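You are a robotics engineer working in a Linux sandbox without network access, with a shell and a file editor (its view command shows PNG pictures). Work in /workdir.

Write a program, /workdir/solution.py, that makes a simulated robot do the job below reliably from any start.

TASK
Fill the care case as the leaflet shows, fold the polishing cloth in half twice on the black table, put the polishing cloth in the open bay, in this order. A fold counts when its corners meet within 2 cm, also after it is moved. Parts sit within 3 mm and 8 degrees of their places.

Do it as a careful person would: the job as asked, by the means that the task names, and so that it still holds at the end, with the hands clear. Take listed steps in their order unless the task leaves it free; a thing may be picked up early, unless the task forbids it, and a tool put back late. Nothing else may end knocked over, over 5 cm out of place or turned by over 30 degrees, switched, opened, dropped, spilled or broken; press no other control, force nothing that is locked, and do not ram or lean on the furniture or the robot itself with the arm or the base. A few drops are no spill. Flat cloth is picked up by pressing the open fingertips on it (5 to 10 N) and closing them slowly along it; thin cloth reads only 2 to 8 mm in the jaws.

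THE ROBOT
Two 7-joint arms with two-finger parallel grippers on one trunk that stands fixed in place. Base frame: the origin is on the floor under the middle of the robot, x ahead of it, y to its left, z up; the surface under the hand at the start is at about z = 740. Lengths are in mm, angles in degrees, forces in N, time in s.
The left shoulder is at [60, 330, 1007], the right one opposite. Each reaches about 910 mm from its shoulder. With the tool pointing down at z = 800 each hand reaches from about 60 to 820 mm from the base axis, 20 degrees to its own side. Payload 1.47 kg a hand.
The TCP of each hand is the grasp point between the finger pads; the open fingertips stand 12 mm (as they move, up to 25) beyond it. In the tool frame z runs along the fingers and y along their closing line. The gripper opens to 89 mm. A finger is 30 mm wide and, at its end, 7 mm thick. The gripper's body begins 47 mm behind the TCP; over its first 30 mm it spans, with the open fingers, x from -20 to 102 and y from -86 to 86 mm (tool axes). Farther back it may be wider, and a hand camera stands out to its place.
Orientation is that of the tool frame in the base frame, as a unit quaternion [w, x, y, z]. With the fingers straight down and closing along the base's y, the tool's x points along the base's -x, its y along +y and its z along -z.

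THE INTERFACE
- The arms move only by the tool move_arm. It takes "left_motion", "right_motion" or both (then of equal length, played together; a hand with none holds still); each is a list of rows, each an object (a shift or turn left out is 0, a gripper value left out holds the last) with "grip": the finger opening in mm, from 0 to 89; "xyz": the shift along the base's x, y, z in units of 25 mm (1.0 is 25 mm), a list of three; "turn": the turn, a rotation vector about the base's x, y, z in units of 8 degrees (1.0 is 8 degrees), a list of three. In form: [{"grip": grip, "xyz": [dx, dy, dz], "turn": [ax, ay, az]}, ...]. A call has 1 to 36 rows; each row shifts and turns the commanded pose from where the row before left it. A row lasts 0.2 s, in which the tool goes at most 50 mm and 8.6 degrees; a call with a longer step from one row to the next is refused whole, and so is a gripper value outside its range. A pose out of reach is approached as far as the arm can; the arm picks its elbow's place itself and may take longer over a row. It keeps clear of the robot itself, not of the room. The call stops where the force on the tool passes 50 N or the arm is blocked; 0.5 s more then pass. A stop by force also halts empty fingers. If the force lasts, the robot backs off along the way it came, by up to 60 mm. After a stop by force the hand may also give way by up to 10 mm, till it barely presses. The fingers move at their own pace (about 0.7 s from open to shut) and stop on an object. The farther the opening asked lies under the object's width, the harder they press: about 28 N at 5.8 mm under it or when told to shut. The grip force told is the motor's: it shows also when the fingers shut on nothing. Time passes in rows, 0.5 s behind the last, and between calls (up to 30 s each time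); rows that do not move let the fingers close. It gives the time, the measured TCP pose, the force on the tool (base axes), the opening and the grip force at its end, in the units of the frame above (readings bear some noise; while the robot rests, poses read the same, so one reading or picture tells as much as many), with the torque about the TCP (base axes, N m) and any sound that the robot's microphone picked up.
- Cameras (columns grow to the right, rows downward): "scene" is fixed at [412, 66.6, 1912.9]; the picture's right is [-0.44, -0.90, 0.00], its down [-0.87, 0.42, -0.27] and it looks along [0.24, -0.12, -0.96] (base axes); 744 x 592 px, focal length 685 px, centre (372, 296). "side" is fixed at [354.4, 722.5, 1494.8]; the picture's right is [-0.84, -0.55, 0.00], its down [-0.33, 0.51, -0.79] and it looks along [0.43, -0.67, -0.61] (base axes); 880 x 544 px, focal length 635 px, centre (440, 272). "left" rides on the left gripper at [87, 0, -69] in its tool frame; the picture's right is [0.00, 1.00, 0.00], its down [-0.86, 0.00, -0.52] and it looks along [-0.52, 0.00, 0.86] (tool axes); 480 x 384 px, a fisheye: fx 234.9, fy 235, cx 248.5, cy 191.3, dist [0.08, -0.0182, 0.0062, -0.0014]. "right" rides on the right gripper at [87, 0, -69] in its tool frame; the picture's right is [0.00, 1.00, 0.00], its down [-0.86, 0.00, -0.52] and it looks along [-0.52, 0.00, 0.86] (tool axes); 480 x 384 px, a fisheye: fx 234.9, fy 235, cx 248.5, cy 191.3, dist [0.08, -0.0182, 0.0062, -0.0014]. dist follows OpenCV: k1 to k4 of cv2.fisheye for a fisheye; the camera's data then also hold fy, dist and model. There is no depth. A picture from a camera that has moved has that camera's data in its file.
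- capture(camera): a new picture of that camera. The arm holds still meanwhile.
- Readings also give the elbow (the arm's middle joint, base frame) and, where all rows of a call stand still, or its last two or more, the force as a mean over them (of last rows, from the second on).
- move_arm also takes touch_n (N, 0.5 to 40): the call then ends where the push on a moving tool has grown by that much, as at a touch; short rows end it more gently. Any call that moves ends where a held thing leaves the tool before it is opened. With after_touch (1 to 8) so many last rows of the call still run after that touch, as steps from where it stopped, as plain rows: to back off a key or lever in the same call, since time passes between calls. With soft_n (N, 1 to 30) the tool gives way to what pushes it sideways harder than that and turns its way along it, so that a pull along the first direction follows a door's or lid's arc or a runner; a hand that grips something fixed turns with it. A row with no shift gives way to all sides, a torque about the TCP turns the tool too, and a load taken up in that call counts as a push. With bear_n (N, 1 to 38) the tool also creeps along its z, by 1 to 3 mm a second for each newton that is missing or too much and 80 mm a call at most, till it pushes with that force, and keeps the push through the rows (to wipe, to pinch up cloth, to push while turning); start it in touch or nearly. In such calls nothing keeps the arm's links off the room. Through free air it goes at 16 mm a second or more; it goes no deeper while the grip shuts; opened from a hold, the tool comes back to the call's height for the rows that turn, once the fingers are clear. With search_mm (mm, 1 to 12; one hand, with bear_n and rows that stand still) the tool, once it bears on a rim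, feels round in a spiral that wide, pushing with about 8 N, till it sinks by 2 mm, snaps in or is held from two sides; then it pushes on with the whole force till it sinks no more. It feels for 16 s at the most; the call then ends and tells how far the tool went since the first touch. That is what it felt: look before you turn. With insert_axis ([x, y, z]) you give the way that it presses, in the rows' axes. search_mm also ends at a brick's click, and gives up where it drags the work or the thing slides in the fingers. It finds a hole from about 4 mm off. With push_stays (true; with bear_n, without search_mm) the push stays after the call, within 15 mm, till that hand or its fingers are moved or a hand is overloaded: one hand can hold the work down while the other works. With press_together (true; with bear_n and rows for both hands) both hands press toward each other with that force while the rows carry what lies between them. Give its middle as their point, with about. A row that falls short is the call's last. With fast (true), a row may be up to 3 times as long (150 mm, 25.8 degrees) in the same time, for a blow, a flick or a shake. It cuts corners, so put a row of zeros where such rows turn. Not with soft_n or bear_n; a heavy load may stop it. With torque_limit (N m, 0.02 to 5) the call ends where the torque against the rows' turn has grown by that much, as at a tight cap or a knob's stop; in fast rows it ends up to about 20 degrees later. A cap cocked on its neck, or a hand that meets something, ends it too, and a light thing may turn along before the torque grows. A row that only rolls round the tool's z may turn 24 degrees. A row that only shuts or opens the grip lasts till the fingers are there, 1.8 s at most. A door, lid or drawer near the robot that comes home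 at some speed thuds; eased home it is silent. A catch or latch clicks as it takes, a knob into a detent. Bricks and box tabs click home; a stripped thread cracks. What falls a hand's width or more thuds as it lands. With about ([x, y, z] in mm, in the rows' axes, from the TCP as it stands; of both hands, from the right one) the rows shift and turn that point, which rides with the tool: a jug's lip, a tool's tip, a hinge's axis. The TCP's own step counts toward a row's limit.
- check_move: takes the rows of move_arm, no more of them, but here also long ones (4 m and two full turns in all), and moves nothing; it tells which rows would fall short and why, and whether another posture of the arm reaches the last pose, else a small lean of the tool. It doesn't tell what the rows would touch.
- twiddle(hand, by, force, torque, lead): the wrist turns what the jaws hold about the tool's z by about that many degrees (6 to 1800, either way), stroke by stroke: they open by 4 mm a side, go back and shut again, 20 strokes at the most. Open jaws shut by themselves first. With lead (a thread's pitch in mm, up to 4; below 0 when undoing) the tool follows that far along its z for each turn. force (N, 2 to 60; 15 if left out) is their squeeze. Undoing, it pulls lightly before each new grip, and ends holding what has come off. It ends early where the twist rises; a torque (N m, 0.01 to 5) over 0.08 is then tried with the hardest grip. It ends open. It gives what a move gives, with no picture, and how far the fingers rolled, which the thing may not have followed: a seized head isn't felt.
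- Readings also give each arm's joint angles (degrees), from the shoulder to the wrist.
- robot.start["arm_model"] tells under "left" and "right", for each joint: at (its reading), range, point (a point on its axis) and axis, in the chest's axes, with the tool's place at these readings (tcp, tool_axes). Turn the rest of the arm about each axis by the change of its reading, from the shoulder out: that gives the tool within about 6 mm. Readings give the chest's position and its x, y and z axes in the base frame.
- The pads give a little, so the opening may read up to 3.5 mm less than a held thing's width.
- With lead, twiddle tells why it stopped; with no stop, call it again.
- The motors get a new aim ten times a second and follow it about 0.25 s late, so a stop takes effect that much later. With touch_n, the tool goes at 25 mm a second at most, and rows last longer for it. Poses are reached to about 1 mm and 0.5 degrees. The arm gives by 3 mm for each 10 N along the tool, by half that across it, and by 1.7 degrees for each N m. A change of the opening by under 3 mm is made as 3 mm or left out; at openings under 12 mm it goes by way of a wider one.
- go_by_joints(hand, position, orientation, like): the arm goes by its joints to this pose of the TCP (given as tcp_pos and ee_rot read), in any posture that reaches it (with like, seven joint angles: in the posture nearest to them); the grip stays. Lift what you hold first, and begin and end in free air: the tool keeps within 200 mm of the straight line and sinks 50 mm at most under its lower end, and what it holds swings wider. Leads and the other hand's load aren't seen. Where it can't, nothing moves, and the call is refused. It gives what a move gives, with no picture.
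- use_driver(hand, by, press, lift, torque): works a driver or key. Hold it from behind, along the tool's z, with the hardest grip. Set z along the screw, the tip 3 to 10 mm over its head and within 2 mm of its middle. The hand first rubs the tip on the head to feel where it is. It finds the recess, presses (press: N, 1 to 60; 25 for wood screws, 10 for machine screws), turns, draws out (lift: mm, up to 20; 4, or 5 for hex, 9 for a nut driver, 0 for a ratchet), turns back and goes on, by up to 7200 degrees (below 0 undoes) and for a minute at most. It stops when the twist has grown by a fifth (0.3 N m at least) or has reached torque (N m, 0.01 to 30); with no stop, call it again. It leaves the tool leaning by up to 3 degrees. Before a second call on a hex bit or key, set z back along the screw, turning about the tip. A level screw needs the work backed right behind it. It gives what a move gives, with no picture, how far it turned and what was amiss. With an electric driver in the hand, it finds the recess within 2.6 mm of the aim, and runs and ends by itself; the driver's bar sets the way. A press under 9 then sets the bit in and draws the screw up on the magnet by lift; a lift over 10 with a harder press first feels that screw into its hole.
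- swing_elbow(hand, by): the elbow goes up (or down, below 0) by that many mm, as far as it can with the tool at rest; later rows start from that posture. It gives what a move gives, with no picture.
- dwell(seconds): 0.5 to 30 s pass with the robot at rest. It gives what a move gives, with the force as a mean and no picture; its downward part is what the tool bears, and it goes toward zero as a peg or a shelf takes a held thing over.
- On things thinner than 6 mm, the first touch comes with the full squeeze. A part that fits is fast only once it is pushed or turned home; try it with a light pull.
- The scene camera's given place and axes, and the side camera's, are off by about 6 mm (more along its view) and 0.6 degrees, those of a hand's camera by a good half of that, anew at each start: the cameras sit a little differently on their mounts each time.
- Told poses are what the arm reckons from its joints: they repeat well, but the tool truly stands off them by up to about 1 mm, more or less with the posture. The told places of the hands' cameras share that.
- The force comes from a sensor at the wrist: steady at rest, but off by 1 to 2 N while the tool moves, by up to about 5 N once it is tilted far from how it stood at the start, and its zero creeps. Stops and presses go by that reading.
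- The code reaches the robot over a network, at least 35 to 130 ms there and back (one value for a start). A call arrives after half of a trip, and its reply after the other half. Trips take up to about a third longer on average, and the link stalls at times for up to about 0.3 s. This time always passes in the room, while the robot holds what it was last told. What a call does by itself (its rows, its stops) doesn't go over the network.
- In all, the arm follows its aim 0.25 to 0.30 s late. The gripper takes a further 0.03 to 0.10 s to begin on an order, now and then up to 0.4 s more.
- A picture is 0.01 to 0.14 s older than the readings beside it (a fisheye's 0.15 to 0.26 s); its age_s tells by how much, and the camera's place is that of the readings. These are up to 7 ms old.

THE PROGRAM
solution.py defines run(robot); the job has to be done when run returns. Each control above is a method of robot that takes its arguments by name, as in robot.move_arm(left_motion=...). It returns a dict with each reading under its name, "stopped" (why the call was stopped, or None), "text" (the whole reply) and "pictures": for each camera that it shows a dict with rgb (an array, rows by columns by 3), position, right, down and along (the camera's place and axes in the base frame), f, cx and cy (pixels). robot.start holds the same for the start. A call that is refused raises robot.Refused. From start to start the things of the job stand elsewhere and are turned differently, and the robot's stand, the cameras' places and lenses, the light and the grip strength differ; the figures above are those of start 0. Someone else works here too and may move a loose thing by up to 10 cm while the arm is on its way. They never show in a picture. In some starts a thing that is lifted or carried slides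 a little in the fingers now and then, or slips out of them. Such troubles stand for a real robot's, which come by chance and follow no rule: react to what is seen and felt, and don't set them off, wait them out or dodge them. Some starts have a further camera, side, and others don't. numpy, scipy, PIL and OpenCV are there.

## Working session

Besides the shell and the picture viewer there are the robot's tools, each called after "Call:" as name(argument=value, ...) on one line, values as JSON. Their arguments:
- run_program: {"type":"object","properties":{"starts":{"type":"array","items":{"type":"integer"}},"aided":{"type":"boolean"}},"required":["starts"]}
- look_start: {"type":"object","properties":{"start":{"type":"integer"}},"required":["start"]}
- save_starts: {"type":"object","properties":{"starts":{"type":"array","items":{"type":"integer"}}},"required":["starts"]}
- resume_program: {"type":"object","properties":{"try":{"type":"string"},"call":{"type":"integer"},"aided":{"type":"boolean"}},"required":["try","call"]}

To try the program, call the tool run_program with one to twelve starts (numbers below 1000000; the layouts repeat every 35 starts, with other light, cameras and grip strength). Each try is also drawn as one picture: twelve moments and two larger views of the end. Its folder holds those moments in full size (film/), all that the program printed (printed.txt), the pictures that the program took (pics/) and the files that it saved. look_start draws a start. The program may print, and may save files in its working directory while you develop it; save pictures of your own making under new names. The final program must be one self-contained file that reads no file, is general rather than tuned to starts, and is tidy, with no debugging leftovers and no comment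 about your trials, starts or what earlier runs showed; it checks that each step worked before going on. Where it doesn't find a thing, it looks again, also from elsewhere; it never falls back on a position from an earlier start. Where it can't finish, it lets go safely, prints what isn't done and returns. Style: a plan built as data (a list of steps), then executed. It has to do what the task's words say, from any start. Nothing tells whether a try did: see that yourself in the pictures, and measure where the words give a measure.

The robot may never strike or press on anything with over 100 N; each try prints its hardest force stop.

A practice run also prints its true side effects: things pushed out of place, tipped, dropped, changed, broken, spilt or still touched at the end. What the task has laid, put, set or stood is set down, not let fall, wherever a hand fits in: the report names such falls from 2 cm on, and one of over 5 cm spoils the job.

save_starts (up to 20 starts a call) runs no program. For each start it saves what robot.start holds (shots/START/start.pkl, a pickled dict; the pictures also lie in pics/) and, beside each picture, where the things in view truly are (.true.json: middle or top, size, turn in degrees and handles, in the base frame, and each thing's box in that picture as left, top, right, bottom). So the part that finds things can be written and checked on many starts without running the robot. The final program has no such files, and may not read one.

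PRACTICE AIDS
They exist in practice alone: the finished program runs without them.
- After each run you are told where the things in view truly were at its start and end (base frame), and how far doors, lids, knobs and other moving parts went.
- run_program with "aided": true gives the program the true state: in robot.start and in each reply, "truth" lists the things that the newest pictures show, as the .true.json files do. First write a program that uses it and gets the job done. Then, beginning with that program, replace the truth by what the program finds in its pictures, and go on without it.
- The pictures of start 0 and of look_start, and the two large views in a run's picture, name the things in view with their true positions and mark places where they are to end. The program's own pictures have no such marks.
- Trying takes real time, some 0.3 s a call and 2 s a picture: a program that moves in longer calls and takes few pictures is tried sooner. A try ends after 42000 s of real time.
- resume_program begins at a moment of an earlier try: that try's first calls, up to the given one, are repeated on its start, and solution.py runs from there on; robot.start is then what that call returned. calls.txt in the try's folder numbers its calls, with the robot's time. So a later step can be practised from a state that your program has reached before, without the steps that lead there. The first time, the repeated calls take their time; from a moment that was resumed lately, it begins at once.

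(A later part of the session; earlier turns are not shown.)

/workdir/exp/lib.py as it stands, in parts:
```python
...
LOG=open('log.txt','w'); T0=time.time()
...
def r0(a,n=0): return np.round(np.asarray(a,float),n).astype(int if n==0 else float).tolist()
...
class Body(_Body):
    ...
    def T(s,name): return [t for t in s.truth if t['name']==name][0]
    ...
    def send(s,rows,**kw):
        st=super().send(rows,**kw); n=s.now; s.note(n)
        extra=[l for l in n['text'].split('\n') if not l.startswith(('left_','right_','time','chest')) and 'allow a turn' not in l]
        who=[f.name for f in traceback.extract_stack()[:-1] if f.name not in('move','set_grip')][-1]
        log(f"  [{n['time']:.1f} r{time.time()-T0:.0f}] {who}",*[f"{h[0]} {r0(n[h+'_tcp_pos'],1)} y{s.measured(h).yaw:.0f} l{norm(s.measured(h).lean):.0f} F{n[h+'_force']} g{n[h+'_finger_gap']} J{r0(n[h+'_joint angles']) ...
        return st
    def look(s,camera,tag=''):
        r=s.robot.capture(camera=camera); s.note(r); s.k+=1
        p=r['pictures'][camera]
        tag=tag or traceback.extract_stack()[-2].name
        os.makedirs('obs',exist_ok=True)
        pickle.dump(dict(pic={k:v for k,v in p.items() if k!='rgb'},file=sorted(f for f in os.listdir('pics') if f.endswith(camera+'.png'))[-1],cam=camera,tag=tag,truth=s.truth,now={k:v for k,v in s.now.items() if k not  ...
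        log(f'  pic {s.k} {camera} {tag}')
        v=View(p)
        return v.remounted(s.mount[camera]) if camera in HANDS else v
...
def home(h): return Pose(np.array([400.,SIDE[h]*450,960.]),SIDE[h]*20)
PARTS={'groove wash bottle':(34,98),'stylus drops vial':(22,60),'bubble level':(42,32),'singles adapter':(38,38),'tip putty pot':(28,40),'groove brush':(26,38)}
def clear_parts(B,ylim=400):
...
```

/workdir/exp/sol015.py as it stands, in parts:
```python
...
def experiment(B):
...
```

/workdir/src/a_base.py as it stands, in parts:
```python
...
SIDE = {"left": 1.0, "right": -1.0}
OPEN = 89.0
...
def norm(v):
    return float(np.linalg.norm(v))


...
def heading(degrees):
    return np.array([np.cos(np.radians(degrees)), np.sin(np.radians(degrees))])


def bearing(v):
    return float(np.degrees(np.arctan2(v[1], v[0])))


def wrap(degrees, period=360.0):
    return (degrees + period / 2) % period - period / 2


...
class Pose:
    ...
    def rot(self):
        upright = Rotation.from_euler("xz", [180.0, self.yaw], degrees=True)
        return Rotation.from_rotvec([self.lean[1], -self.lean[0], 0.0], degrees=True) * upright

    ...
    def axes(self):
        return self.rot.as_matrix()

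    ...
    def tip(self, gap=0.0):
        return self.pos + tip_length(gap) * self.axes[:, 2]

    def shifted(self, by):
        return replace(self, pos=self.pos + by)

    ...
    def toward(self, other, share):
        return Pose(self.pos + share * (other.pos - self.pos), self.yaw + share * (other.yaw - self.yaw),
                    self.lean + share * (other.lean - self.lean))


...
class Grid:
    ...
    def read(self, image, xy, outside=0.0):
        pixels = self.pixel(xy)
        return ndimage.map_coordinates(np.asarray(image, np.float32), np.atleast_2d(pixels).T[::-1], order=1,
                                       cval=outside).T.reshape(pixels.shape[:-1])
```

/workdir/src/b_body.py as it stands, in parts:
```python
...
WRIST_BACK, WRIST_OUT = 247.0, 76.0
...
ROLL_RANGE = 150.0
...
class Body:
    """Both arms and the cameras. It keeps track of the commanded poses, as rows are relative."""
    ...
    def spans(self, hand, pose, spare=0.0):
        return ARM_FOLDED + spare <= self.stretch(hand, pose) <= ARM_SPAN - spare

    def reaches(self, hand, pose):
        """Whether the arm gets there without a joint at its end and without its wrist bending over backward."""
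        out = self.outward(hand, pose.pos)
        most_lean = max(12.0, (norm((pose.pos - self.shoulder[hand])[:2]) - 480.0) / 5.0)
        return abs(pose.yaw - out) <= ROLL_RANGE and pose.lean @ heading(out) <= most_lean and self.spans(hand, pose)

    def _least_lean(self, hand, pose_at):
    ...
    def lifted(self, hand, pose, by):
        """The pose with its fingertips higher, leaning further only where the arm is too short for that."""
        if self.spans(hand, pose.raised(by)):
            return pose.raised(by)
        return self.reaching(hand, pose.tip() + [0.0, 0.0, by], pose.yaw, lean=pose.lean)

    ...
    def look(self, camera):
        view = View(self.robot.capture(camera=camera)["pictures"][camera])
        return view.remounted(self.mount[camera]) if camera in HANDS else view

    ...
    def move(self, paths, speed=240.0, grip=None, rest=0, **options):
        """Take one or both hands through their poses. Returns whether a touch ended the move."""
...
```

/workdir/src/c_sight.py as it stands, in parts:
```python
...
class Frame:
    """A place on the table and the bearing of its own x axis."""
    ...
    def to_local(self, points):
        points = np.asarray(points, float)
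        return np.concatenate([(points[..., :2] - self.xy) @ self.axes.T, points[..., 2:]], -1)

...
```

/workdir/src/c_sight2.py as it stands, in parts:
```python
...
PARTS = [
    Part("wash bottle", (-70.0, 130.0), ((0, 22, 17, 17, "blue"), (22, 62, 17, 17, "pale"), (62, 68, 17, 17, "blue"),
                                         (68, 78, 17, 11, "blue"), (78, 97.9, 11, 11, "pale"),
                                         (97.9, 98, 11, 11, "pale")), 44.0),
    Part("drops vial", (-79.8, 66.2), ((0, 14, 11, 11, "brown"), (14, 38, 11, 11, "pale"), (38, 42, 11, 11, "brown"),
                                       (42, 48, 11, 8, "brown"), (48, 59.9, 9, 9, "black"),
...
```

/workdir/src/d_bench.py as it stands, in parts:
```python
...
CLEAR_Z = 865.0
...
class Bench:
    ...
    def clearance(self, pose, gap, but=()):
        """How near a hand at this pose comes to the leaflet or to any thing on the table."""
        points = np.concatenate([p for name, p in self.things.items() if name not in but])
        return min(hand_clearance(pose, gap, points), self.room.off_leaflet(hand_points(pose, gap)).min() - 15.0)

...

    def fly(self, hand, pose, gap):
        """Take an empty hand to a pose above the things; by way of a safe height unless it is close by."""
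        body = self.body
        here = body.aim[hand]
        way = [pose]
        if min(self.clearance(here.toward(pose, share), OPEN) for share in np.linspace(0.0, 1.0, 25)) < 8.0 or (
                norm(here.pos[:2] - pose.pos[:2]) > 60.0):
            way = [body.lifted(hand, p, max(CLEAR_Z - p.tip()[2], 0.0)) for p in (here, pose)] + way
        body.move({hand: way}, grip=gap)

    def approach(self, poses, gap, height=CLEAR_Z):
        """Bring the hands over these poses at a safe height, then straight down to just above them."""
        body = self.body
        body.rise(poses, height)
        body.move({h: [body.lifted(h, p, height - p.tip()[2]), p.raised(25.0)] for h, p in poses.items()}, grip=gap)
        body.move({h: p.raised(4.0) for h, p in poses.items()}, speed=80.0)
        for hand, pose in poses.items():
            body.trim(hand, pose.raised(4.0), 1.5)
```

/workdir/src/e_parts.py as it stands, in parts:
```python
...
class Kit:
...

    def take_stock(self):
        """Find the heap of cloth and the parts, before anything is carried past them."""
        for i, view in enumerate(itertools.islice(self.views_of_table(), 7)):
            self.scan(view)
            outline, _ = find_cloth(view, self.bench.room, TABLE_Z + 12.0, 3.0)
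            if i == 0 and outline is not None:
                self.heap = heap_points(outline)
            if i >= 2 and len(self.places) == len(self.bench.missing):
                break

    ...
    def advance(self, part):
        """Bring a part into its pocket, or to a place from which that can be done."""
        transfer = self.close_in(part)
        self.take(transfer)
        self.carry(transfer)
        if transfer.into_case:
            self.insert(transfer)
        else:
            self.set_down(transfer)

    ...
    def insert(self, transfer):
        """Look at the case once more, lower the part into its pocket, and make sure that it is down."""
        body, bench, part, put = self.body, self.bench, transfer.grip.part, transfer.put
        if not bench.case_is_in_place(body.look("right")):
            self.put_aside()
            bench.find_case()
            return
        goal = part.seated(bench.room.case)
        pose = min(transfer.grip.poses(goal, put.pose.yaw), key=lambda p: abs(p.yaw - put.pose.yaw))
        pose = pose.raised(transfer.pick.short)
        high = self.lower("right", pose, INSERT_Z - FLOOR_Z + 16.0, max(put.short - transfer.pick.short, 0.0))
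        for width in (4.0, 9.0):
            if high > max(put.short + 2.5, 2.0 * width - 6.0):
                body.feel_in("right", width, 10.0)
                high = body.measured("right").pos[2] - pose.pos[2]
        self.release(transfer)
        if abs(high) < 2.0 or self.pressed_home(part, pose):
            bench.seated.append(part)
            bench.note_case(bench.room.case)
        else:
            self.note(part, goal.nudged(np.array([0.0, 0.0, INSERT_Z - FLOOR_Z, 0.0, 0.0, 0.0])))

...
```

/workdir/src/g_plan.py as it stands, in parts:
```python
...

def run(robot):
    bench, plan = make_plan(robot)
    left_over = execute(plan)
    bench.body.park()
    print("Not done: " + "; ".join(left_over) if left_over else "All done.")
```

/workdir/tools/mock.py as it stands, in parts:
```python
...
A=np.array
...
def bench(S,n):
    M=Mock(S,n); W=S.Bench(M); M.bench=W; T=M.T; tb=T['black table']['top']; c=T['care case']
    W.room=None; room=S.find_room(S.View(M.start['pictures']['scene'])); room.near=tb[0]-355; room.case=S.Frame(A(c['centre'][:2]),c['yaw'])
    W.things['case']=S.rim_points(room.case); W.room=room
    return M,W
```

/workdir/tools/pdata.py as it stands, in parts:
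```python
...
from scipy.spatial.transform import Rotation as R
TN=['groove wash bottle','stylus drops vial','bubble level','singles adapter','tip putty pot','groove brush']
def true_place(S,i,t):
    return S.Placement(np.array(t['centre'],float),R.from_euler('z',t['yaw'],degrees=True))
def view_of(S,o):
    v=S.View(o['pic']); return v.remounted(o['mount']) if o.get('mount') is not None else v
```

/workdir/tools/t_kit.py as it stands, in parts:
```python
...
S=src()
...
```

View /workdir/shots/3/pics/000_scene.png

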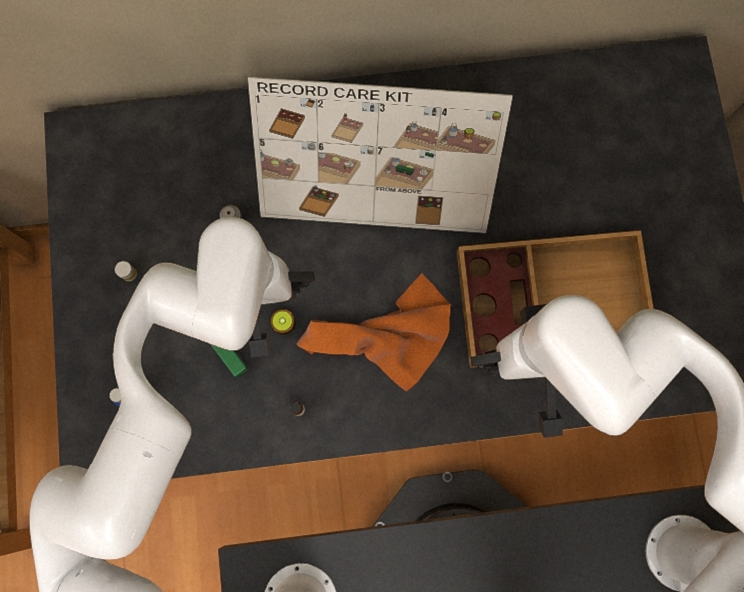

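```bash
cd /workdir; python3 - <<'EOF'
p='src/b_body.py'; s=open(p).read()
s=s.replace('''        return abs(pose.yaw - out) <= ROLL_RANGE and pose.lean @ heading(out) <= most_lean and self.spans(hand, pose)
''','''        wrist = pose.pos - WRIST_BACK * pose.axes[:, 2]
        return (abs(pose.yaw - out) <= ROLL_RANGE and pose.lean @ heading(out) <= most_lean
                and SIDE[hand] * wrist[1] > -240.0 and self.spans(hand, pose))
''')
open(p,'w').write(s)
p='src/d_bench.py'; s=open(p).read()
a=s.index("    def fly(self"); b=s.index("    def approach(")
s=s[:a]+'''    def is_clear(self, way, gap):
        return all(self.clearance(a.toward(b, share), gap) > 8.0 for a, b in itertools.pairwise(way)
                   for share in np.linspace(0.05, 0.95, 16))

    def fly(self, hand, pose, gap):
        """Take an empty hand to a pose above the things; by way of a safe height unless it is close by."""
        body = self.body
        here = body.aim[hand]
        way = [pose]
        if norm(here.pos[:2] - pose.pos[:2]) > 60.0 or not self.is_clear([here, pose], OPEN):
            start, end = (body.lifted(hand, p, max(CLEAR_Z - p.tip()[2], 0.0)) for p in (here, pose))
            ways = [[start, start.toward(end, 0.5).shifted([-bow, 0.0, 0.0]), end] for bow in (0.0, 70.0, 140.0)]
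            way = next((w for w in ways if self.is_clear(w, OPEN)), ways[0]) + way
        body.move({hand: way}, grip=gap)

'''+s[b:]
open(p,'w').write(s)
p='tools/mock.py'; s=open(p).read()
s=s.replace("    W.things['case']","    L=T['care kit leaflet']; room.leaflet=S.Frame(A(L['centre'][:2])-96.5*S.heading(L['yaw']+90),L['yaw']+90); room.leaflet_half=220\n    W.things['case']")
open(p,'w').write(s)
p='exp/lib.py'; s=open(p).read()
a=s.index("PARTS={'groove wash"); b=s.index("def run(robot):")
s=s[:a]+s[a:b].replace("PARTS","SIZES")+'''TN=['groove wash bottle','stylus drops vial','bubble level','singles adapter','tip putty pot','groove brush']
def wrapm(cls,name,after):
    f=getattr(cls,name)
    def g(s,*a,**k):
        r=f(s,*a,**k); after(s,r,*a); return r
    g.__name__=name; setattr(cls,name,g)
_print=print
def log(*a): _print(*a,file=LOG,flush=True)
def print(*a): log('SAYS',*a)
_run=globals().get('run')
def run(robot):
    try: experiment(Body(robot)) if 'experiment' in globals() else _run(robot)
    except Exception: log('ERROR',traceback.format_exc()); _print('ERROR')
'''
s=s.replace("if f.name not in('move','set_grip')][-1]","if f.name not in('move','set_grip','_play','<genexpr>','g','press','rub','carry_both')][-1]")
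s=s.replace("tag=tag or traceback.extract_stack()[-2].name","tag=tag or [f.name for f in traceback.extract_stack()[:-1] if f.name not in('look_from','g')][-1]")
open(p,'w').write(s)
EOF
cat > exp/p1.py <<'EOF'
def tr(B,part):
    try: return B.T(TN[PARTS.index(part)])
    except IndexError: return None
def err(K,part):
    t=tr(K.body,part); p=K.places.get(part)
    if t is None or p is None: return f'? {t and r0(t["centre"])} {p and r0(p.pos)}'
    return f"err{r0(p.pos-t['centre'],1)} tilt{p.tilt:.0f}/{t.get('tilt')}"+(f" yaw{wrap(bearing(p.rot.apply([1,0,0]))-t['yaw'],180):.1f}" if part.long else '')
def cerr(W):
    c=W.body.T('care case'); return f"{r0(W.room.case.xy-c['centre'][:2],1)} {r0(wrap(W.room.case.yaw-c['yaw']),1)}"
def after_insert(K,r,t):
    B=K.body; part=t.grip.part; B.look('right','after'); c=B.T('care case'); q=tr(B,part)
    log('INSERTED',part.name,part in K.bench.seated,r0(Frame(np.array(c['centre'][:2]),c['yaw']).to_local(q['centre'])-[*part.pocket,748+part.height/2],1),q.get('tilt'),f"t{B.now['time']:.0f}")
if True:
    wrapm(Bench,'find_case',lambda s,r:(setattr(s.body,'verbose',False),log('CASE',cerr(s),r0(s.body.mount['right'],2),s.room.leaflet and r0([*s.room.leaflet.xy,s.room.leaflet.yaw]))))
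    wrapm(Bench,'case_is_in_place',lambda s,r,v:log('RECASE',r,cerr(s)))
    wrapm(Kit,'take_stock',lambda s,r:log('STOCK',[err(s,p) for p in PARTS]))
    wrapm(Kit,'measure',lambda s,r,h,p,*a:log('MEASURE',h,p.name,r,err(s,p)))
    wrapm(Kit,'close_in',lambda s,t,p:log('PLAN',p.name,t.hand,t.grip.pitch,t.grip.by_ends,t.into_case,t.pick.gap,t.put.short))
    wrapm(Kit,'lower',lambda s,r,*a:log('LOWER',round(r,1)))
    wrapm(Body,'feel_in',lambda s,r,*a:log('FEEL',[l for l in s.now['text'].split('\n') if not l.startswith(('left_','right_','time','chest'))]))
    wrapm(Kit,'pressed_home',lambda s,r,*a:log('PRESSED',r))
    wrapm(Kit,'insert',after_insert)
EOF
./build.sh src/a_base.py src/b_body.py src/c_sight.py src/c_sight2.py src/d_bench.py src/e_parts.py src/f_cloth.py src/g_plan.py exp/lib.py exp/p1.py; cd tools;  (timeout 550 python3 t_kit.py 3 > /tmp/k1.txt 2>&1 &) ; timeout 550 python3 t_kit.py 29 ; cat /tmp/k1.txt
```

```text
29 195 l0/g24/s0/y-29> r0/g24/s0/y4 l0/g24/s0/y-34> r0/g24/s9/y-55 r16/g24/s6/y7 l0/g24/s0/y-21> r0/g24/s0/y-56 r0/g24/s6/y-62 r0E/g9/s0/y-54 {} t181 cpu33
```

Call:
run_program(starts=[0,1,3,4,7,9,15,16,20,26,29,34], aided=true)

```text
start 0: the program ran to its end; ended at 464 s after 220 calls; force stops 0; side effects: none; picture: runs/018_start0/film.png
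truly, at the start (base frame, mm): care case middle [758.0, -396.0, 760.0], turned 158.0 degrees; groove wash bottle middle [469.0, 211.0, 789.0], turned 116.0 degrees; stylus drops vial middle [594.0, 289.0, 770.0], turned -48.0 degrees; bubble level middle [817.0, 415.0, 756.0], turned 175.0 degrees; singles adapter middle [726.0, 257.0, 759.0], turned -72.0 degrees; tip putty pot middle [594.0, 40.0, 760.0], turned -169.0 degrees; groove brush middle [570.0, 207.0, 759.0], turned 5.0 degrees; polishing cloth middle [684.0, 67.0, 761.0], its own corners [[615.0, 151.0, 741.0], [677.0, 60.0, 741.0], [824.0, 16.0, 746.0], [610.0, 63.0, 743.0]], 24% lying open; black table top [800.0, -70.0, 740.0], turned -90.0 degrees; open bay top [781.0, -339.0, 748.0], turned 158.0 degrees
truly, at the end (base frame, mm): care case middle [758.0, -396.0, 760.0], turned 158.0 degrees; groove wash bottle middle [776.0, -542.0, 797.0], turned 64.0 degrees; stylus drops vial middle [808.0, -486.0, 778.0], turned -123.0 degrees; bubble level middle [711.0, -517.0, 764.0], turned -161.0 degrees; singles adapter middle [645.0, -490.0, 767.0], turned 152.0 degrees; tip putty pot middle [662.0, -428.0, 768.0], turned 155.0 degrees; groove brush middle [570.0, 206.0, 759.0], turned 5.0 degrees; polishing cloth middle [684.0, 67.0, 761.0], its own corners [[615.0, 151.0, 741.0], [677.0, 60.0, 741.0], [824.0, 16.0, 746.0], [610.0, 63.0, 743.0]], 24% lying open; black table top [800.0, -70.0, 740.0], turned -90.0 degrees; open bay top [781.0, -339.0, 748.0], turned 158.0 degrees

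start 1: the program ran to its end; ended at 734 s after 299 calls; force stops 0; side effects: none; picture: runs/018_start1/film.png
truly, at the start (base frame, mm): care case middle [668.0, -293.0, 760.0], turned 107.0 degrees; groove wash bottle middle [569.0, 278.0, 789.0], turned 128.0 degrees; stylus drops vial middle [530.0, 510.0, 770.0], turned -6.0 degrees; bubble level middle [627.0, 426.0, 756.0], turned 90.0 degrees; singles adapter middle [445.0, 291.0, 759.0], turned -22.0 degrees; tip putty pot middle [752.0, 194.0, 760.0], turned 25.0 degrees; groove brush middle [443.0, 471.0, 759.0], turned -10.0 degrees; polishing cloth middle [600.0, 55.0, 756.0], its own corners [[579.0, 166.0, 741.0], [599.0, 69.0, 741.0], [704.0, -52.0, 741.0], [492.0, 5.0, 741.0]], 30% lying open; black table top [750.0, -20.0, 740.0], turned -90.0 degrees; open bay top [727.0, -275.0, 748.0], turned 107.0 degrees
truly, at the end (base frame, mm): care case middle [668.0, -293.0, 760.0], turned 107.0 degrees; groove wash bottle middle [565.0, -398.0, 797.0], turned 142.0 degrees; stylus drops vial middle [462.0, 200.0, 770.0], turned -43.0 degrees; bubble level middle [627.0, 426.0, 756.0], turned 90.0 degrees; singles adapter middle [445.0, 291.0, 759.0], turned -22.0 degrees; tip putty pot middle [752.0, 194.0, 760.0], turned 25.0 degrees; groove brush middle [443.0, 471.0, 759.0], turned -10.0 degrees; polishing cloth middle [600.0, 55.0, 756.0], its own corners [[579.0, 166.0, 741.0], [599.0, 69.0, 741.0], [704.0, -52.0, 741.0], [492.0, 5.0, 741.0]], 30% lying open; black table top [750.0, -20.0, 740.0], turned -90.0 degrees; open bay top [727.0, -275.0, 748.0], turned 107.0 degrees

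start 3: the program ran to its end; ended at 229 s after 107 calls; force stops 0; side effects: none; picture: runs/018_start3/film.png
truly, at the start (base frame, mm): care case middle [523.0, -184.0, 760.0], turned -2.0 degrees; groove wash bottle middle [438.0, 592.0, 789.0], turned -61.0 degrees; stylus drops vial middle [383.0, 299.0, 770.0], turned -146.0 degrees; bubble level middle [541.0, 310.0, 756.0], turned -108.0 degrees; singles adapter middle [752.0, 386.0, 759.0], turned 17.0 degrees; tip putty pot middle [669.0, 584.0, 760.0], turned -111.0 degrees; groove brush middle [492.0, 412.0, 759.0], turned 31.0 degrees; polishing cloth middle [500.0, 155.0, 756.0], its own corners [[479.0, 266.0, 741.0], [499.0, 169.0, 741.0], [604.0, 48.0, 741.0], [392.0, 105.0, 741.0]], 30% lying open; black table top [650.0, 80.0, 740.0], turned -90.0 degrees; open bay top [521.0, -244.0, 748.0], turned -2.0 degrees; care kit leaflet middle [801.0, 107.0, 873.0], turned -101.0 degrees
truly, at the end (base frame, mm): care case middle [523.0, -183.0, 760.0], turned -2.0 degrees; groove wash bottle middle [457.0, -50.0, 797.0], turned -73.0 degrees; stylus drops vial middle [445.0, -115.0, 778.0], turned -104.0 degrees; bubble level middle [527.0, -53.0, 764.0], turned -66.0 degrees; singles adapter middle [752.0, 386.0, 759.0], turned 17.0 degrees; tip putty pot middle [669.0, 584.0, 760.0], turned -111.0 degrees; groove brush middle [492.0, 412.0, 759.0], turned 31.0 degrees; polishing cloth middle [500.0, 155.0, 756.0], its own corners [[479.0, 266.0, 741.0], [499.0, 169.0, 741.0], [604.0, 48.0, 741.0], [392.0, 105.0, 741.0]], 30% lying open; black table top [650.0, 80.0, 740.0], turned -90.0 degrees; open bay top [521.0, -244.0, 748.0], turned -2.0 degrees

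start 4: the program ran to its end; ended at 266 s after 103 calls; force stops 0; side effects: none; picture: runs/018_start4/film.png
truly, at the start (base frame, mm): care case middle [553.0, -411.0, 760.0], turned 54.0 degrees; groove wash bottle middle [396.0, 152.0, 789.0], turned 54.0 degrees; stylus drops vial middle [419.0, 318.0, 770.0], turned -127.0 degrees; bubble level middle [356.0, -14.0, 756.0], turned 114.0 degrees; singles adapter middle [640.0, 108.0, 759.0], turned -142.0 degrees; tip putty pot middle [377.0, 381.0, 760.0], turned 174.0 degrees; groove brush middle [574.0, 203.0, 759.0], turned -36.0 degrees; polishing cloth middle [500.0, 5.0, 756.0], its own corners [[479.0, 116.0, 741.0], [499.0, 19.0, 741.0], [604.0, -102.0, 741.0], [392.0, -45.0, 741.0]], 30% lying open; black table top [650.0, -70.0, 740.0], turned -90.0 degrees; open bay top [603.0, -447.0, 748.0], turned 54.0 degrees
truly, at the end (base frame, mm): care case middle [553.0, -411.0, 760.0], turned 54.0 degrees; groove wash bottle middle [406.0, -392.0, 797.0], turned -12.0 degrees; stylus drops vial middle [453.0, -438.0, 778.0], turned -134.0 degrees; bubble level middle [448.0, -336.0, 764.0], turned 45.0 degrees; singles adapter middle [640.0, 108.0, 759.0], turned -142.0 degrees; tip putty pot middle [377.0, 381.0, 760.0], turned 174.0 degrees; groove brush middle [574.0, 203.0, 759.0], turned -36.0 degrees; polishing cloth middle [500.0, 5.0, 756.0], its own corners [[479.0, 116.0, 741.0], [499.0, 19.0, 741.0], [604.0, -102.0, 741.0], [392.0, -45.0, 741.0]], 30% lying open; black table top [650.0, -70.0, 740.0], turned -90.0 degrees; open bay top [603.0, -447.0, 748.0], turned 54.0 degrees

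start 7: the program ran to its end; ended at 308 s after 125 calls; force stops 0; side effects: none; picture: runs/018_start7/film.png
truly, at the start (base frame, mm): care case middle [704.0, -376.0, 760.0], turned -173.0 degrees; groove wash bottle middle [792.0, 260.0, 789.0], turned 153.0 degrees; stylus drops vial middle [583.0, 297.0, 770.0], turned 147.0 degrees; bubble level middle [549.0, 495.0, 756.0], turned 134.0 degrees; singles adapter middle [622.0, 372.0, 759.0], turned 136.0 degrees; tip putty pot middle [736.0, 412.0, 760.0], turned 29.0 degrees; groove brush middle [518.0, 378.0, 759.0], turned 147.0 degrees; polishing cloth middle [613.0, 9.0, 762.0], its own corners [[561.0, 111.0, 741.0], [623.0, 16.0, 741.0], [703.0, -14.0, 754.0], [546.0, -1.0, 741.0]], 20% lying open; black table top [750.0, -20.0, 740.0], turned -90.0 degrees; open bay top [697.0, -316.0, 748.0], turned -173.0 degrees
truly, at the end (base frame, mm): care case middle [703.0, -370.0, 760.0], turned -173.0 degrees; groove wash bottle middle [789.0, -489.0, 797.0], turned 89.0 degrees; stylus drops vial middle [791.0, -425.0, 778.0], turned 112.0 degrees; bubble level middle [721.0, -501.0, 773.0], turned -7.0 degrees; singles adapter middle [622.0, 372.0, 759.0], turned 136.0 degrees; tip putty pot middle [736.0, 412.0, 760.0], turned 29.0 degrees; groove brush middle [518.0, 378.0, 759.0], turned 147.0 degrees; polishing cloth middle [613.0, 9.0, 762.0], its own corners [[561.0, 111.0, 741.0], [623.0, 16.0, 741.0], [703.0, -14.0, 754.0], [546.0, -1.0, 741.0]], 20% lying open; black table top [750.0, -20.0, 740.0], turned -90.0 degrees; open bay top [695.0, -309.0, 748.0], turned -173.0 degrees

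start 9: the program ran to its end; ended at 197 s after 73 calls; force stops 0; side effects: none; picture: runs/018_start9/film.png
truly, at the start (base frame, mm): care case middle [677.0, -228.0, 760.0], turned 2.0 degrees; groove wash bottle middle [582.0, 236.0, 789.0], turned 120.0 degrees; stylus drops vial middle [494.0, 360.0, 770.0], turned -30.0 degrees; bubble level middle [604.0, 407.0, 756.0], turned 157.0 degrees; singles adapter middle [782.0, 80.0, 759.0], turned -25.0 degrees; tip putty pot middle [759.0, 208.0, 760.0], turned -59.0 degrees; groove brush middle [763.0, 363.0, 759.0], turned 42.0 degrees; polishing cloth middle [614.0, 101.0, 764.0], its own corners [[581.0, 209.0, 742.0], [616.0, 95.0, 741.0], [710.0, 60.0, 750.0], [556.0, 139.0, 770.0]], 19% lying open; black table top [800.0, 30.0, 740.0], turned -90.0 degrees; open bay top [679.0, -289.0, 748.0], turned 2.0 degrees
truly, at the end (base frame, mm): care case middle [674.0, -226.0, 760.0], turned 2.0 degrees; groove wash bottle middle [600.0, -97.0, 797.0], turned 111.0 degrees; stylus drops vial middle [592.0, -163.0, 778.0], turned 14.0 degrees; bubble level middle [604.0, 407.0, 756.0], turned 157.0 degrees; singles adapter middle [782.0, 80.0, 759.0], turned -25.0 degrees; tip putty pot middle [759.0, 208.0, 760.0], turned -59.0 degrees; groove brush middle [763.0, 363.0, 759.0], turned 42.0 degrees; polishing cloth middle [614.0, 100.0, 763.0], its own corners [[582.0, 212.0, 742.0], [616.0, 95.0, 741.0], [710.0, 59.0, 751.0], [553.0, 135.0, 767.0]], 19% lying open; black table top [800.0, 30.0, 740.0], turned -90.0 degrees; open bay top [676.0, -287.0, 748.0], turned 2.0 degrees

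start 15: the program ran to its end; ended at 258 s after 139 calls; force stops 0; side effects: none; picture: runs/018_start15/film.png
truly, at the start (base frame, mm): care case middle [739.0, -316.0, 760.0], turned -87.0 degrees; groove wash bottle middle [690.0, 411.0, 789.0], turned 18.0 degrees; stylus drops vial middle [532.0, 200.0, 770.0], turned 94.0 degrees; bubble level middle [558.0, 418.0, 756.0], turned 110.0 degrees; singles adapter middle [745.0, 150.0, 759.0], turned -117.0 degrees; tip putty pot middle [522.0, 308.0, 760.0], turned -44.0 degrees; groove brush middle [567.0, 500.0, 759.0], turned 43.0 degrees; polishing cloth middle [635.0, 50.0, 761.0], its own corners [[639.0, 188.0, 742.0], [644.0, 49.0, 741.0], [735.0, -5.0, 741.0], [544.0, 51.0, 741.0]], 22% lying open; black table top [800.0, -20.0, 740.0], turned -90.0 degrees; open bay top [678.0, -320.0, 748.0], turned -87.0 degrees
truly, at the end (base frame, mm): care case middle [752.0, -316.0, 760.0], turned -86.0 degrees; groove wash bottle middle [877.0, -236.0, 797.0], turned -25.0 degrees; stylus drops vial middle [812.0, -231.0, 778.0], turned 69.0 degrees; bubble level middle [883.0, -306.0, 764.0], turned 84.0 degrees; singles adapter middle [888.0, -377.0, 767.0], turned -158.0 degrees; tip putty pot middle [522.0, 308.0, 760.0], turned -44.0 degrees; groove brush middle [567.0, 500.0, 759.0], turned 43.0 degrees; polishing cloth middle [635.0, 50.0, 761.0], its own corners [[639.0, 188.0, 742.0], [644.0, 49.0, 741.0], [735.0, -5.0, 741.0], [544.0, 51.0, 741.0]], 22% lying open; black table top [800.0, -20.0, 740.0], turned -90.0 degrees; open bay top [692.0, -321.0, 748.0], turned -86.0 degrees

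start 16: the program ran to its end; ended at 251 s after 113 calls; force stops 0; side effects: none; picture: runs/018_start16/film.png
truly, at the start (base frame, mm): care case middle [647.0, -325.0, 760.0], turned -101.0 degrees; groove wash bottle middle [655.0, 257.0, 789.0], turned -107.0 degrees; stylus drops vial middle [661.0, 151.0, 770.0], turned -95.0 degrees; bubble level middle [507.0, 268.0, 756.0], turned -156.0 degrees; singles adapter middle [457.0, 410.0, 759.0], turned 103.0 degrees; tip putty pot middle [584.0, 304.0, 760.0], turned 41.0 degrees; groove brush middle [424.0, 294.0, 759.0], turned -100.0 degrees; polishing cloth middle [547.0, 35.0, 759.0], its own corners [[520.0, 149.0, 741.0], [543.0, 56.0, 741.0], [651.0, -69.0, 741.0], [453.0, 19.0, 741.0]], 29% lying open; black table top [700.0, -20.0, 740.0], turned -90.0 degrees; open bay top [587.0, -314.0, 748.0], turned -101.0 degrees; care kit leaflet middle [841.0, 114.0, 873.0], turned -93.0 degrees
truly, at the end (base frame, mm): care case middle [651.0, -324.0, 760.0], turned -100.0 degrees; groove wash bottle middle [792.0, -279.0, 797.0], turned -146.0 degrees; stylus drops vial middle [731.0, -258.0, 778.0], turned -118.0 degrees; bubble level middle [780.0, -347.0, 764.0], turned 156.0 degrees; singles adapter middle [457.0, 410.0, 759.0], turned 103.0 degrees; tip putty pot middle [587.0, 303.0, 760.0], turned 42.0 degrees; groove brush middle [424.0, 294.0, 759.0], turned -100.0 degrees; polishing cloth middle [547.0, 35.0, 759.0], its own corners [[520.0, 149.0, 741.0], [543.0, 56.0, 741.0], [651.0, -69.0, 741.0], [453.0, 19.0, 741.0]], 29% lying open; black table top [700.0, -20.0, 740.0], turned -90.0 degrees; open bay top [591.0, -313.0, 748.0], turned -100.0 degrees

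start 20: the program ran to its end; ended at 205 s after 73 calls; force stops 0; side effects: none; picture: runs/018_start20/film.png
truly, at the start (base frame, mm): care case middle [650.0, -338.0, 760.0], turned -173.0 degrees; groove wash bottle middle [592.0, -18.0, 789.0], turned 163.0 degrees; stylus drops vial middle [431.0, 368.0, 770.0], turned -36.0 degrees; bubble level middle [527.0, 204.0, 756.0], turned 123.0 degrees; singles adapter middle [721.0, 350.0, 759.0], turned -40.0 degrees; tip putty pot middle [377.0, 149.0, 760.0], turned -67.0 degrees; groove brush middle [675.0, 214.0, 759.0], turned 168.0 degrees; polishing cloth middle [497.0, -10.0, 759.0], its own corners [[472.0, 114.0, 741.0], [488.0, 13.0, 741.0], [593.0, -124.0, 741.0], [415.0, -30.0, 741.0]], 26% lying open; black table top [650.0, -70.0, 740.0], turned -90.0 degrees; open bay top [643.0, -277.0, 748.0], turned -173.0 degrees
truly, at the end (base frame, mm): care case middle [653.0, -336.0, 760.0], turned -174.0 degrees; groove wash bottle middle [736.0, -458.0, 797.0], turned 126.0 degrees; stylus drops vial middle [740.0, -393.0, 778.0], turned -96.0 degrees; bubble level middle [465.0, 170.0, 756.0], turned 137.0 degrees; singles adapter middle [721.0, 350.0, 759.0], turned -40.0 degrees; tip putty pot middle [377.0, 149.0, 760.0], turned -67.0 degrees; groove brush middle [675.0, 214.0, 759.0], turned 168.0 degrees; polishing cloth middle [497.0, -10.0, 759.0], its own corners [[472.0, 114.0, 741.0], [488.0, 13.0, 741.0], [593.0, -124.0, 741.0], [415.0, -30.0, 741.0]], 26% lying open; black table top [650.0, -70.0, 740.0], turned -90.0 degrees; open bay top [646.0, -275.0, 748.0], turned -174.0 degrees

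start 26: the program ran to its end; ended at 464 s after 223 calls; force stops 0; side effects: none; picture: runs/018_start26/film.png
truly, at the start (base frame, mm): care case middle [670.0, -384.0, 760.0], turned -116.0 degrees; groove wash bottle middle [718.0, 148.0, 789.0], turned 94.0 degrees; stylus drops vial middle [777.0, 255.0, 770.0], turned 115.0 degrees; bubble level middle [545.0, 139.0, 756.0], turned -108.0 degrees; singles adapter middle [701.0, 254.0, 759.0], turned -4.0 degrees; tip putty pot middle [564.0, 263.0, 760.0], turned -17.0 degrees; groove brush middle [469.0, 27.0, 759.0], turned -136.0 degrees; polishing cloth middle [600.0, 5.0, 756.0], its own corners [[579.0, 116.0, 741.0], [599.0, 19.0, 741.0], [704.0, -102.0, 741.0], [492.0, -45.0, 741.0]], 30% lying open; black table top [750.0, -70.0, 740.0], turned -90.0 degrees; open bay top [615.0, -357.0, 748.0], turned -116.0 degrees
truly, at the end (base frame, mm): care case middle [669.0, -382.0, 760.0], turned -116.0 degrees; groove wash bottle middle [817.0, -376.0, 797.0], turned 60.0 degrees; stylus drops vial middle [764.0, -338.0, 778.0], turned 45.0 degrees; bubble level middle [787.0, -439.0, 764.0], turned -156.0 degrees; singles adapter middle [679.0, -321.0, 767.0], turned -29.0 degrees; tip putty pot middle [564.0, 263.0, 760.0], turned -17.0 degrees; groove brush middle [469.0, 27.0, 759.0], turned -136.0 degrees; polishing cloth middle [600.0, 5.0, 756.0], its own corners [[579.0, 116.0, 741.0], [599.0, 19.0, 741.0], [704.0, -102.0, 741.0], [492.0, -45.0, 741.0]], 30% lying open; black table top [750.0, -70.0, 740.0], turned -90.0 degrees; open bay top [615.0, -355.0, 748.0], turned -116.0 degrees

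start 29: the program ran to its end; ended at 345 s after 144 calls; force stops 0; side effects: none; picture: runs/018_start29/film.png
truly, at the start (base frame, mm): care case middle [455.0, -385.0, 760.0], turned -103.0 degrees; groove wash bottle middle [548.0, 383.0, 789.0], turned -123.0 degrees; stylus drops vial middle [467.0, 406.0, 770.0], turned -74.0 degrees; bubble level middle [366.0, 276.0, 756.0], turned -20.0 degrees; singles adapter middle [680.0, 269.0, 759.0], turned -86.0 degrees; tip putty pot middle [463.0, 169.0, 760.0], turned -116.0 degrees; groove brush middle [276.0, 227.0, 759.0], turned 131.0 degrees; polishing cloth middle [374.0, -26.0, 761.0], its own corners [[337.0, 88.0, 741.0], [346.0, -30.0, 741.0], [460.0, -72.0, 748.0], [310.0, -10.0, 741.0]], 24% lying open; black table top [550.0, -120.0, 740.0], turned -90.0 degrees; open bay top [396.0, -371.0, 748.0], turned -103.0 degrees; care kit leaflet middle [757.0, -151.0, 873.0], turned -91.0 degrees
truly, at the end (base frame, mm): care case middle [455.0, -385.0, 760.0], turned -103.0 degrees; groove wash bottle middle [599.0, -347.0, 797.0], turned -139.0 degrees; stylus drops vial middle [467.0, 406.0, 770.0], turned -74.0 degrees; bubble level middle [366.0, 276.0, 756.0], turned -20.0 degrees; singles adapter middle [680.0, 269.0, 759.0], turned -86.0 degrees; tip putty pot middle [463.0, 169.0, 760.0], turned -116.0 degrees; groove brush middle [276.0, 227.0, 759.0], turned 131.0 degrees; polishing cloth middle [374.0, -26.0, 761.0], its own corners [[337.0, 88.0, 741.0], [346.0, -30.0, 741.0], [460.0, -72.0, 748.0], [310.0, -10.0, 741.0]], 24% lying open; black table top [550.0, -120.0, 740.0], turned -90.0 degrees; open bay top [396.0, -371.0, 748.0], turned -103.0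 degrees

start 34: the program ran to its end; ended at 671 s after 307 calls; force stops 0; side effects: none; picture: runs/018_start34/film.png
truly, at the start (base frame, mm): care case middle [657.0, -374.0, 760.0], turned 146.0 degrees; groove wash bottle middle [832.0, 431.0, 789.0], turned 126.0 degrees; stylus drops vial middle [532.0, 385.0, 770.0], turned 112.0 degrees; bubble level middle [797.0, 34.0, 756.0], turned -145.0 degrees; singles adapter middle [706.0, 234.0, 759.0], turned -146.0 degrees; tip putty pot middle [494.0, 122.0, 760.0], turned 77.0 degrees; groove brush middle [555.0, 239.0, 759.0], turned 157.0 degrees; polishing cloth middle [647.0, 14.0, 760.0], its own corners [[623.0, 128.0, 741.0], [639.0, 21.0, 741.0], [758.0, -75.0, 750.0], [559.0, 18.0, 741.0]], 26% lying open; black table top [800.0, -70.0, 740.0], turned -90.0 degrees; open bay top [692.0, -324.0, 748.0], turned 146.0 degrees
truly, at the end (base frame, mm): care case middle [657.0, -379.0, 760.0], turned 145.0 degrees; groove wash bottle middle [639.0, -527.0, 797.0], turned 106.0 degrees; stylus drops vial middle [532.0, 385.0, 770.0], turned 112.0 degrees; bubble level middle [797.0, 34.0, 756.0], turned -145.0 degrees; singles adapter middle [706.0, 234.0, 759.0], turned -146.0 degrees; tip putty pot middle [494.0, 122.0, 760.0], turned 77.0 degrees; groove brush middle [555.0, 239.0, 759.0], turned 157.0 degrees; polishing cloth middle [647.0, 14.0, 760.0], its own corners [[623.0, 128.0, 741.0], [639.0, 21.0, 741.0], [758.0, -75.0, 750.0], [559.0, 18.0, 741.0]], 26% lying open; black table top [800.0, -70.0, 740.0], turned -90.0 degrees; open bay top [692.0, -330.0, 748.0], turned 145.0 degrees
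```

```bash
cd /workdir; for s in 0 1 3 4 7 9; do echo "== $s"; grep -E '^[A-Z]{3}|Error' runs/018_start$s/log.txt | cut -c1-210 | awk '!seen[$0]++' | head -48; done
```

```text
== 0
CASE [0.7, 0.1] 0.1 [-1.89, -0.41, 0.99, 0.0, 0.16, -0.06] [915, 30, 2]
STOCK ['err[5.8, 1.0, 0.0] tilt0/0', 'err[-6.2, 3.0, 0.0] tilt0/0', 'err[3.8, 2.0, 0.0] tilt0/0', 'err[0.8, -2.0, 0.0] tilt0/0', 'err[4.8, 2.0, 0.0] tilt0/0', 'err[6.8, 0.0, 0.0] tilt0/0 yaw2.0']
MEASURE right wash bottle True err[0.9, 0.7, 0.0] tilt0/0
PLAN wash bottle right -16 False True 58.0 0.0
RECASE True [1.0, 0.1] 0.2
LOWER -0.4
INSERTED wash bottle True [-1.4, -1.4, 0.0] 0 t68
MEASURE right drops vial True err[0.2, 0.4, 0.0] tilt0/0
PLAN drops vial right -30 False True 46.0 9.0
RECASE True [0.7, 0.5] 0.2
LOWER 9.1
PRESSED True
INSERTED drops vial True [-0.3, -1.5, 0.0] 0 t104
MEASURE left bubble level True err[3.9, -2.9, 0.0] tilt0/0
PLAN bubble level left -16 False False 66.0 0.0
LOWER -0.1
MEASURE right bubble level True err[-0.9, 0.6, 0.0] tilt0/0
PLAN bubble level right -16 False True 66.0 6.0
RECASE True [0.8, 0.2] 0.1
LOWER 5.9
INSERTED bubble level True [-1.7, -0.2, 0.0] 0 t183
MEASURE left singles adapter True err[-1.7, -0.2, -3.0] tilt95/0
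PLAN singles adapter left 30 False False 46.0 0.0
SAYS seat the singles adapter: the fingers closed without the singles adapter
MEASURE left singles adapter True err[-2.4, 2.2, -6.8] tilt106/0
PLAN singles adapter left 90 False False 62.0 0.0
LOWER -1.4
MEASURE left singles adapter True err[-4.1, 0.3, 0.0] tilt0/0
MEASURE right singles adapter True err[-1.1, -0.3, -10.1] tilt170/0
MEASURE left singles adapter True err[-1.6, 1.0, 2.7] tilt85/0
MEASURE right singles adapter True err[1.1, 0.2, 0.0] tilt0/0
PLAN singles adapter right 0 False True 46.0 0.0
RECASE True [0.4, -0.5] 0.1
LOWER 0.6
INSERTED singles adapter True [-0.4, -0.5, 0.0] 0 t349
MEASURE right putty pot True err[1.0, 0.2, 0.0] tilt0/0
PLAN putty pot right 0 False True 52.0 6.0
RECASE True [0.2, -0.1] 0.0
LOWER 5.5
INSERTED putty pot True [-1.0, -0.6, 0.0] 0 t395
MEASURE right groove brush True err[0.9, -5.5, 4.3] tilt87/0 yaw-2.0
MEASURE left groove brush True err[13.0, -6.5, 0.7] tilt90/0 yaw-0.0
PLAN groove brush left -60 True False 89.0 0.0
SAYS seat the groove brush: the hand met something on its way down to the groove brush
MEASURE right groove brush False err[46.8, 51.0, 0.0] tilt180/0 yaw61.8
SAYS seat the groove brush: no hand can take the groove brush where it is
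SAYS Not done: seat the groove brush
== 1
CASE [0.7, 0.0] -0.0 [1.01, -0.78, 4.77, 0.16, 0.14, 0.2] [891, 18, -2]
STOCK ['err[1.3, 0.5, 0.0] tilt0/0', 'err[1.3, 11.0, 0.0] tilt0/0', 'err[1.3, 2.5, 0.0] tilt0/0', 'err[-2.2, -3.0, 0.0] tilt0/0', 'err[4.8, -1.0, 0.0] tilt0/0', 'err[6.8, 3.0, 0.0] tilt0/0 yaw-1.0']
MEASURE right wash bottle True err[-0.9, 0.8, 0.0] tilt0/0
PLAN wash bottle right -24 False True 58.0 0.0
RECASE True [0.4, -0.0] -0.0
LOWER 1.2
INSERTED wash bottle True [-0.3, -0.8, 0.0] 0 t68
MEASURE left drops vial True err[1.8, 0.4, 0.0] tilt0/0
PLAN drops vial left 0 False False 46.0 0.0
LOWER 0.1
MEASURE right drops vial False err[196.3, -191.5, -19.0] tilt90/0
MEASURE left drops vial False err[165.8, -133.0, 0.0] tilt0/0
MEASURE right drops vial False err[280.8, 34.5, -19.0] tilt90/0
MEASURE left drops vial False err[-32.2, -154.0, -19.0] tilt90/0
MEASURE left drops vial False ? [462, 200, 770] None
MEASURE right drops vial False err[124.8, 21.0, 0.0] tilt0/0
SAYS seat the drops vial: the drops vial is not where it was seen
MEASURE right drops vial False ? [462, 200, 770] None
MEASURE right drops vial False err[169.8, 32.0, 0.0] tilt180/0
MEASURE left drops vial False err[169.8, 32.0, 0.0] tilt180/0
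SAYS Not done: seat the drops vial; seat the bubble level; seat the singles adapter; seat the putty pot; seat the groove brush
== 3
CASE [-1.1, 0.0] -0.2 [2.42, -1.37, -2.52, 0.21, -0.28, -0.24] [809, 539, -17]
STOCK ['err[-1.5, 1.0, 0.0] tilt0/0', 'err[-6.5, 1.0, 0.0] tilt0/0', 'err[1.5, 3.0, 0.0] tilt0/0', 'err[-2.5, 1.5, 0.0] tilt0/0', 'err[2.0, 4.0, 0.0] tilt0/0', 'err[0.5, 2.0, 0.0] tilt0/0 yaw0.0']
MEASURE left wash bottle True err[0.6, 0.5, 0.0] tilt0/0
PLAN wash bottle left 0 False False 58.0 0.0
SAYS seat the wash bottle: stopped in row 4 (left hand): the held thing left the tool; the commanded pose is now the measured one
MEASURE left wash bottle True err[0.8, 0.3, 0.0] tilt0/0
SAYS seat the wash bottle: stopped in row 12 (left hand): the held thing left the tool; the commanded pose is now the measured one
MEASURE right wash bottle True err[-0.9, -1.0, 0.0] tilt0/0
PLAN wash bottle right -24 False True 58.0 0.0
RECASE True [-1.8, -0.4] -0.2
LOWER 0.4
INSERTED wash bottle True [-0.6, -0.4, 0.0] 0 t108
MEASURE right drops vial True err[-0.7, -0.9, 0.0] tilt0/0
PLAN drops vial right -16 False True 46.0 9.0
RECASE True [-1.2, -1.4] -0.1
LOWER 9.2
PRESSED True
INSERTED drops vial True [-0.5, -1.0, 0.0] 0 t149
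MEASURE right bubble level True err[-0.4, -1.2, 0.0] tilt0/0
PLAN bubble level right -24 False True 66.0 6.0
RECASE True [-1.1, -1.3] -0.1
LOWER 6.0
INSERTED bubble level True [-0.5, 0.1, 0.0] 0 t188
SAYS seat the singles adapter: no hand can take the singles adapter where it is
SAYS Not done: seat the singles adapter; seat the putty pot; seat the groove brush
== 4
CASE [-0.4, 0.3] 0.4 [4.01, 1.27, 2.67, -0.14, 0.43, 0.32] [781, 62, -6]
STOCK ['err[-0.8, 0.0, 0.0] tilt0/0', 'err[-0.8, -3.0, 0.0] tilt0/0', 'err[-4.8, -1.0, 0.0] tilt0/0', 'err[-2.3, -10.5, 0.0] tilt0/0', 'err[-3.3, 0.5, 0.0] tilt0/0', 'err[-0.8, 3.5, 0.0] tilt0/0 yaw2.5']
MEASURE right wash bottle True err[0.3, 0.4, 2.8] tilt1/0
PLAN wash bottle right 0 False True 58.0 0.0
RECASE True [-0.6, 0.6] 0.5
LOWER 2.5
PRESSED True
INSERTED wash bottle True [-1.0, 0.1, 0.0] 0 t77
MEASURE right drops vial True err[-0.3, -0.3, 0.0] tilt0/0
PLAN drops vial right -24 False True 46.0 6.0
RECASE True [-0.5, -0.3] 0.5
LOWER 6.4
INSERTED drops vial True [-0.8, -1.2, 0.0] 0 t121
MEASURE right bubble level True err[-0.6, 0.5, 0.0] tilt0/0
PLAN bubble level right 16 False True 66.0 6.0
RECASE True [-0.3, 0.7] 0.5
LOWER 6.2
INSERTED bubble level True [-1.0, -1.0, 0.0] 0 t166
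MEASURE right singles adapter True err[-4.4, 0.8, -9.8] tilt167/0
MEASURE left singles adapter True err[-2.8, 0.9, 0.1] tilt90/0
MEASURE right singles adapter True err[2.0, 0.0, 4.4] tilt90/0
SAYS seat the singles adapter: no hand can take the singles adapter where it is
SAYS Not done: seat the singles adapter; seat the putty pot; seat the groove brush
== 7
CASE [0.7, 1.2] -0.4 [-3.07, 0.78, 4.22, -0.07, 0.36, -0.02] [899, 93, -3]
STOCK ['err[2.5, -1.0, 0.0] tilt0/0', 'err[-2.5, -1.0, 0.0] tilt0/0', 'err[-1.0, 1.0, 0.0] tilt0/0', 'err[-5.5, 0.5, 0.0] tilt0/0', 'err[1.0, 2.0, 0.0] tilt0/0', 'err[13.0, -4.5, 0.0] tilt0/0 yaw1.8']
MEASURE left wash bottle True err[0.9, 0.5, 0.0] tilt0/0
PLAN wash bottle left -8 False False 58.0 0.0
LOWER -0.4
MEASURE right wash bottle True err[-1.0, 1.8, 0.0] tilt0/0
PLAN wash bottle right -16 False True 58.0 0.0
RECASE True [0.4, 2.2] -0.4
LOWER 0.3
INSERTED wash bottle True [1.4, 0.3, 0.0] 0 t94
MEASURE right drops vial True err[-2.8, 1.9, 9.9] tilt7/0
PLAN drops vial right -36 False True 46.0 9.0
RECASE True [0.8, 1.3] -0.5
LOWER 26.9
FEEL ["right joints allow a turn about the tool's z of: [240.0, -190.0]", 'the right tool went since the first touch: [2.4, 4.4, -3.4]']
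FEEL ["right joints allow a turn about the tool's z of: [250.0, -190.0]", 'the right tool went since the first touch: [-3.7, 1.9, -19.2]', 'stopped in row 3 (right hand): it sank and bears again, or is held fro
PRESSED True
INSERTED drops vial True [-1.8, -0.8, 0.0] 0 t169
MEASURE left bubble level True err[1.3, 1.6, 0.0] tilt0/0
PLAN bubble level left 0 False False 66.0 0.0
LOWER 0.4
MEASURE right bubble level True err[0.5, 1.6, 2.3] tilt2/0
PLAN bubble level right -16 False True 66.0 6.0
RECASE True [2.2, 3.2] -0.1
LOWER 18.3
FEEL ["right joints allow a turn about the tool's z of: [140.0, -260.0]", 'the right tool went since the first touch: [1.2, -5.2, -7.9]', 'stopped in row 3 (right hand): it sank and bears again, or is held from
PRESSED False
INSERTED bubble level False [-1.9, 2.2, 9.0] 23 t257
MEASURE right bubble level False err[73.5, 147.5, -4.0] tilt90/23
SAYS seat the bubble level: no hand can take the bubble level where it is
SAYS Not done: seat the bubble level; seat the singles adapter; seat the putty pot; seat the groove brush
== 9
CASE [0.2, 1.3] 0.2 [-0.66, 0.15, -2.29, -0.1, 0.28, -0.15] None
STOCK ['err[1.0, 2.5, 0.0] tilt0/0', 'err[-2.5, 4.5, 0.0] tilt0/0', 'err[5.0, -1.5, 0.0] tilt0/0', 'err[-1.0, -4.0, 0.0] tilt0/0', 'err[2.5, 1.0, 0.0] tilt0/0', 'err[5.0, 3.0, 0.0] tilt0/0 yaw2.5']
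MEASURE right wash bottle True err[-1.7, 0.9, 0.0] tilt0/0
PLAN wash bottle right -16 False True 58.0 0.0
RECASE True [-0.1, 1.3] 0.1
LOWER 16.4
FEEL ["right joints allow a turn about the tool's z of: [230.0, -210.0]", 'the right tool went since the first touch: [-2.9, 3.5, -4.8]']
PRESSED True
INSERTED wash bottle True [0.5, 1.5, 0.0] 0 t88
MEASURE right drops vial True err[-0.0, 0.5, 7.6] tilt2/0
PLAN drops vial right -30 False True 46.0 9.0
RECASE True [1.1, 2.0] 0.4
LOWER 8.7
INSERTED drops vial True [0.0, -0.4, 0.0] 0 t132
MEASURE left bubble level False err[197.0, -84.5, 0.0] tilt0/0
MEASURE left bubble level False err[220.0, -310.0, 5.0] tilt90/0
SAYS seat the bubble level: no hand can take the bubble level where it is
SAYS Not done: seat the bubble level; seat the singles adapter; seat the putty pot; seat the groove brush
```

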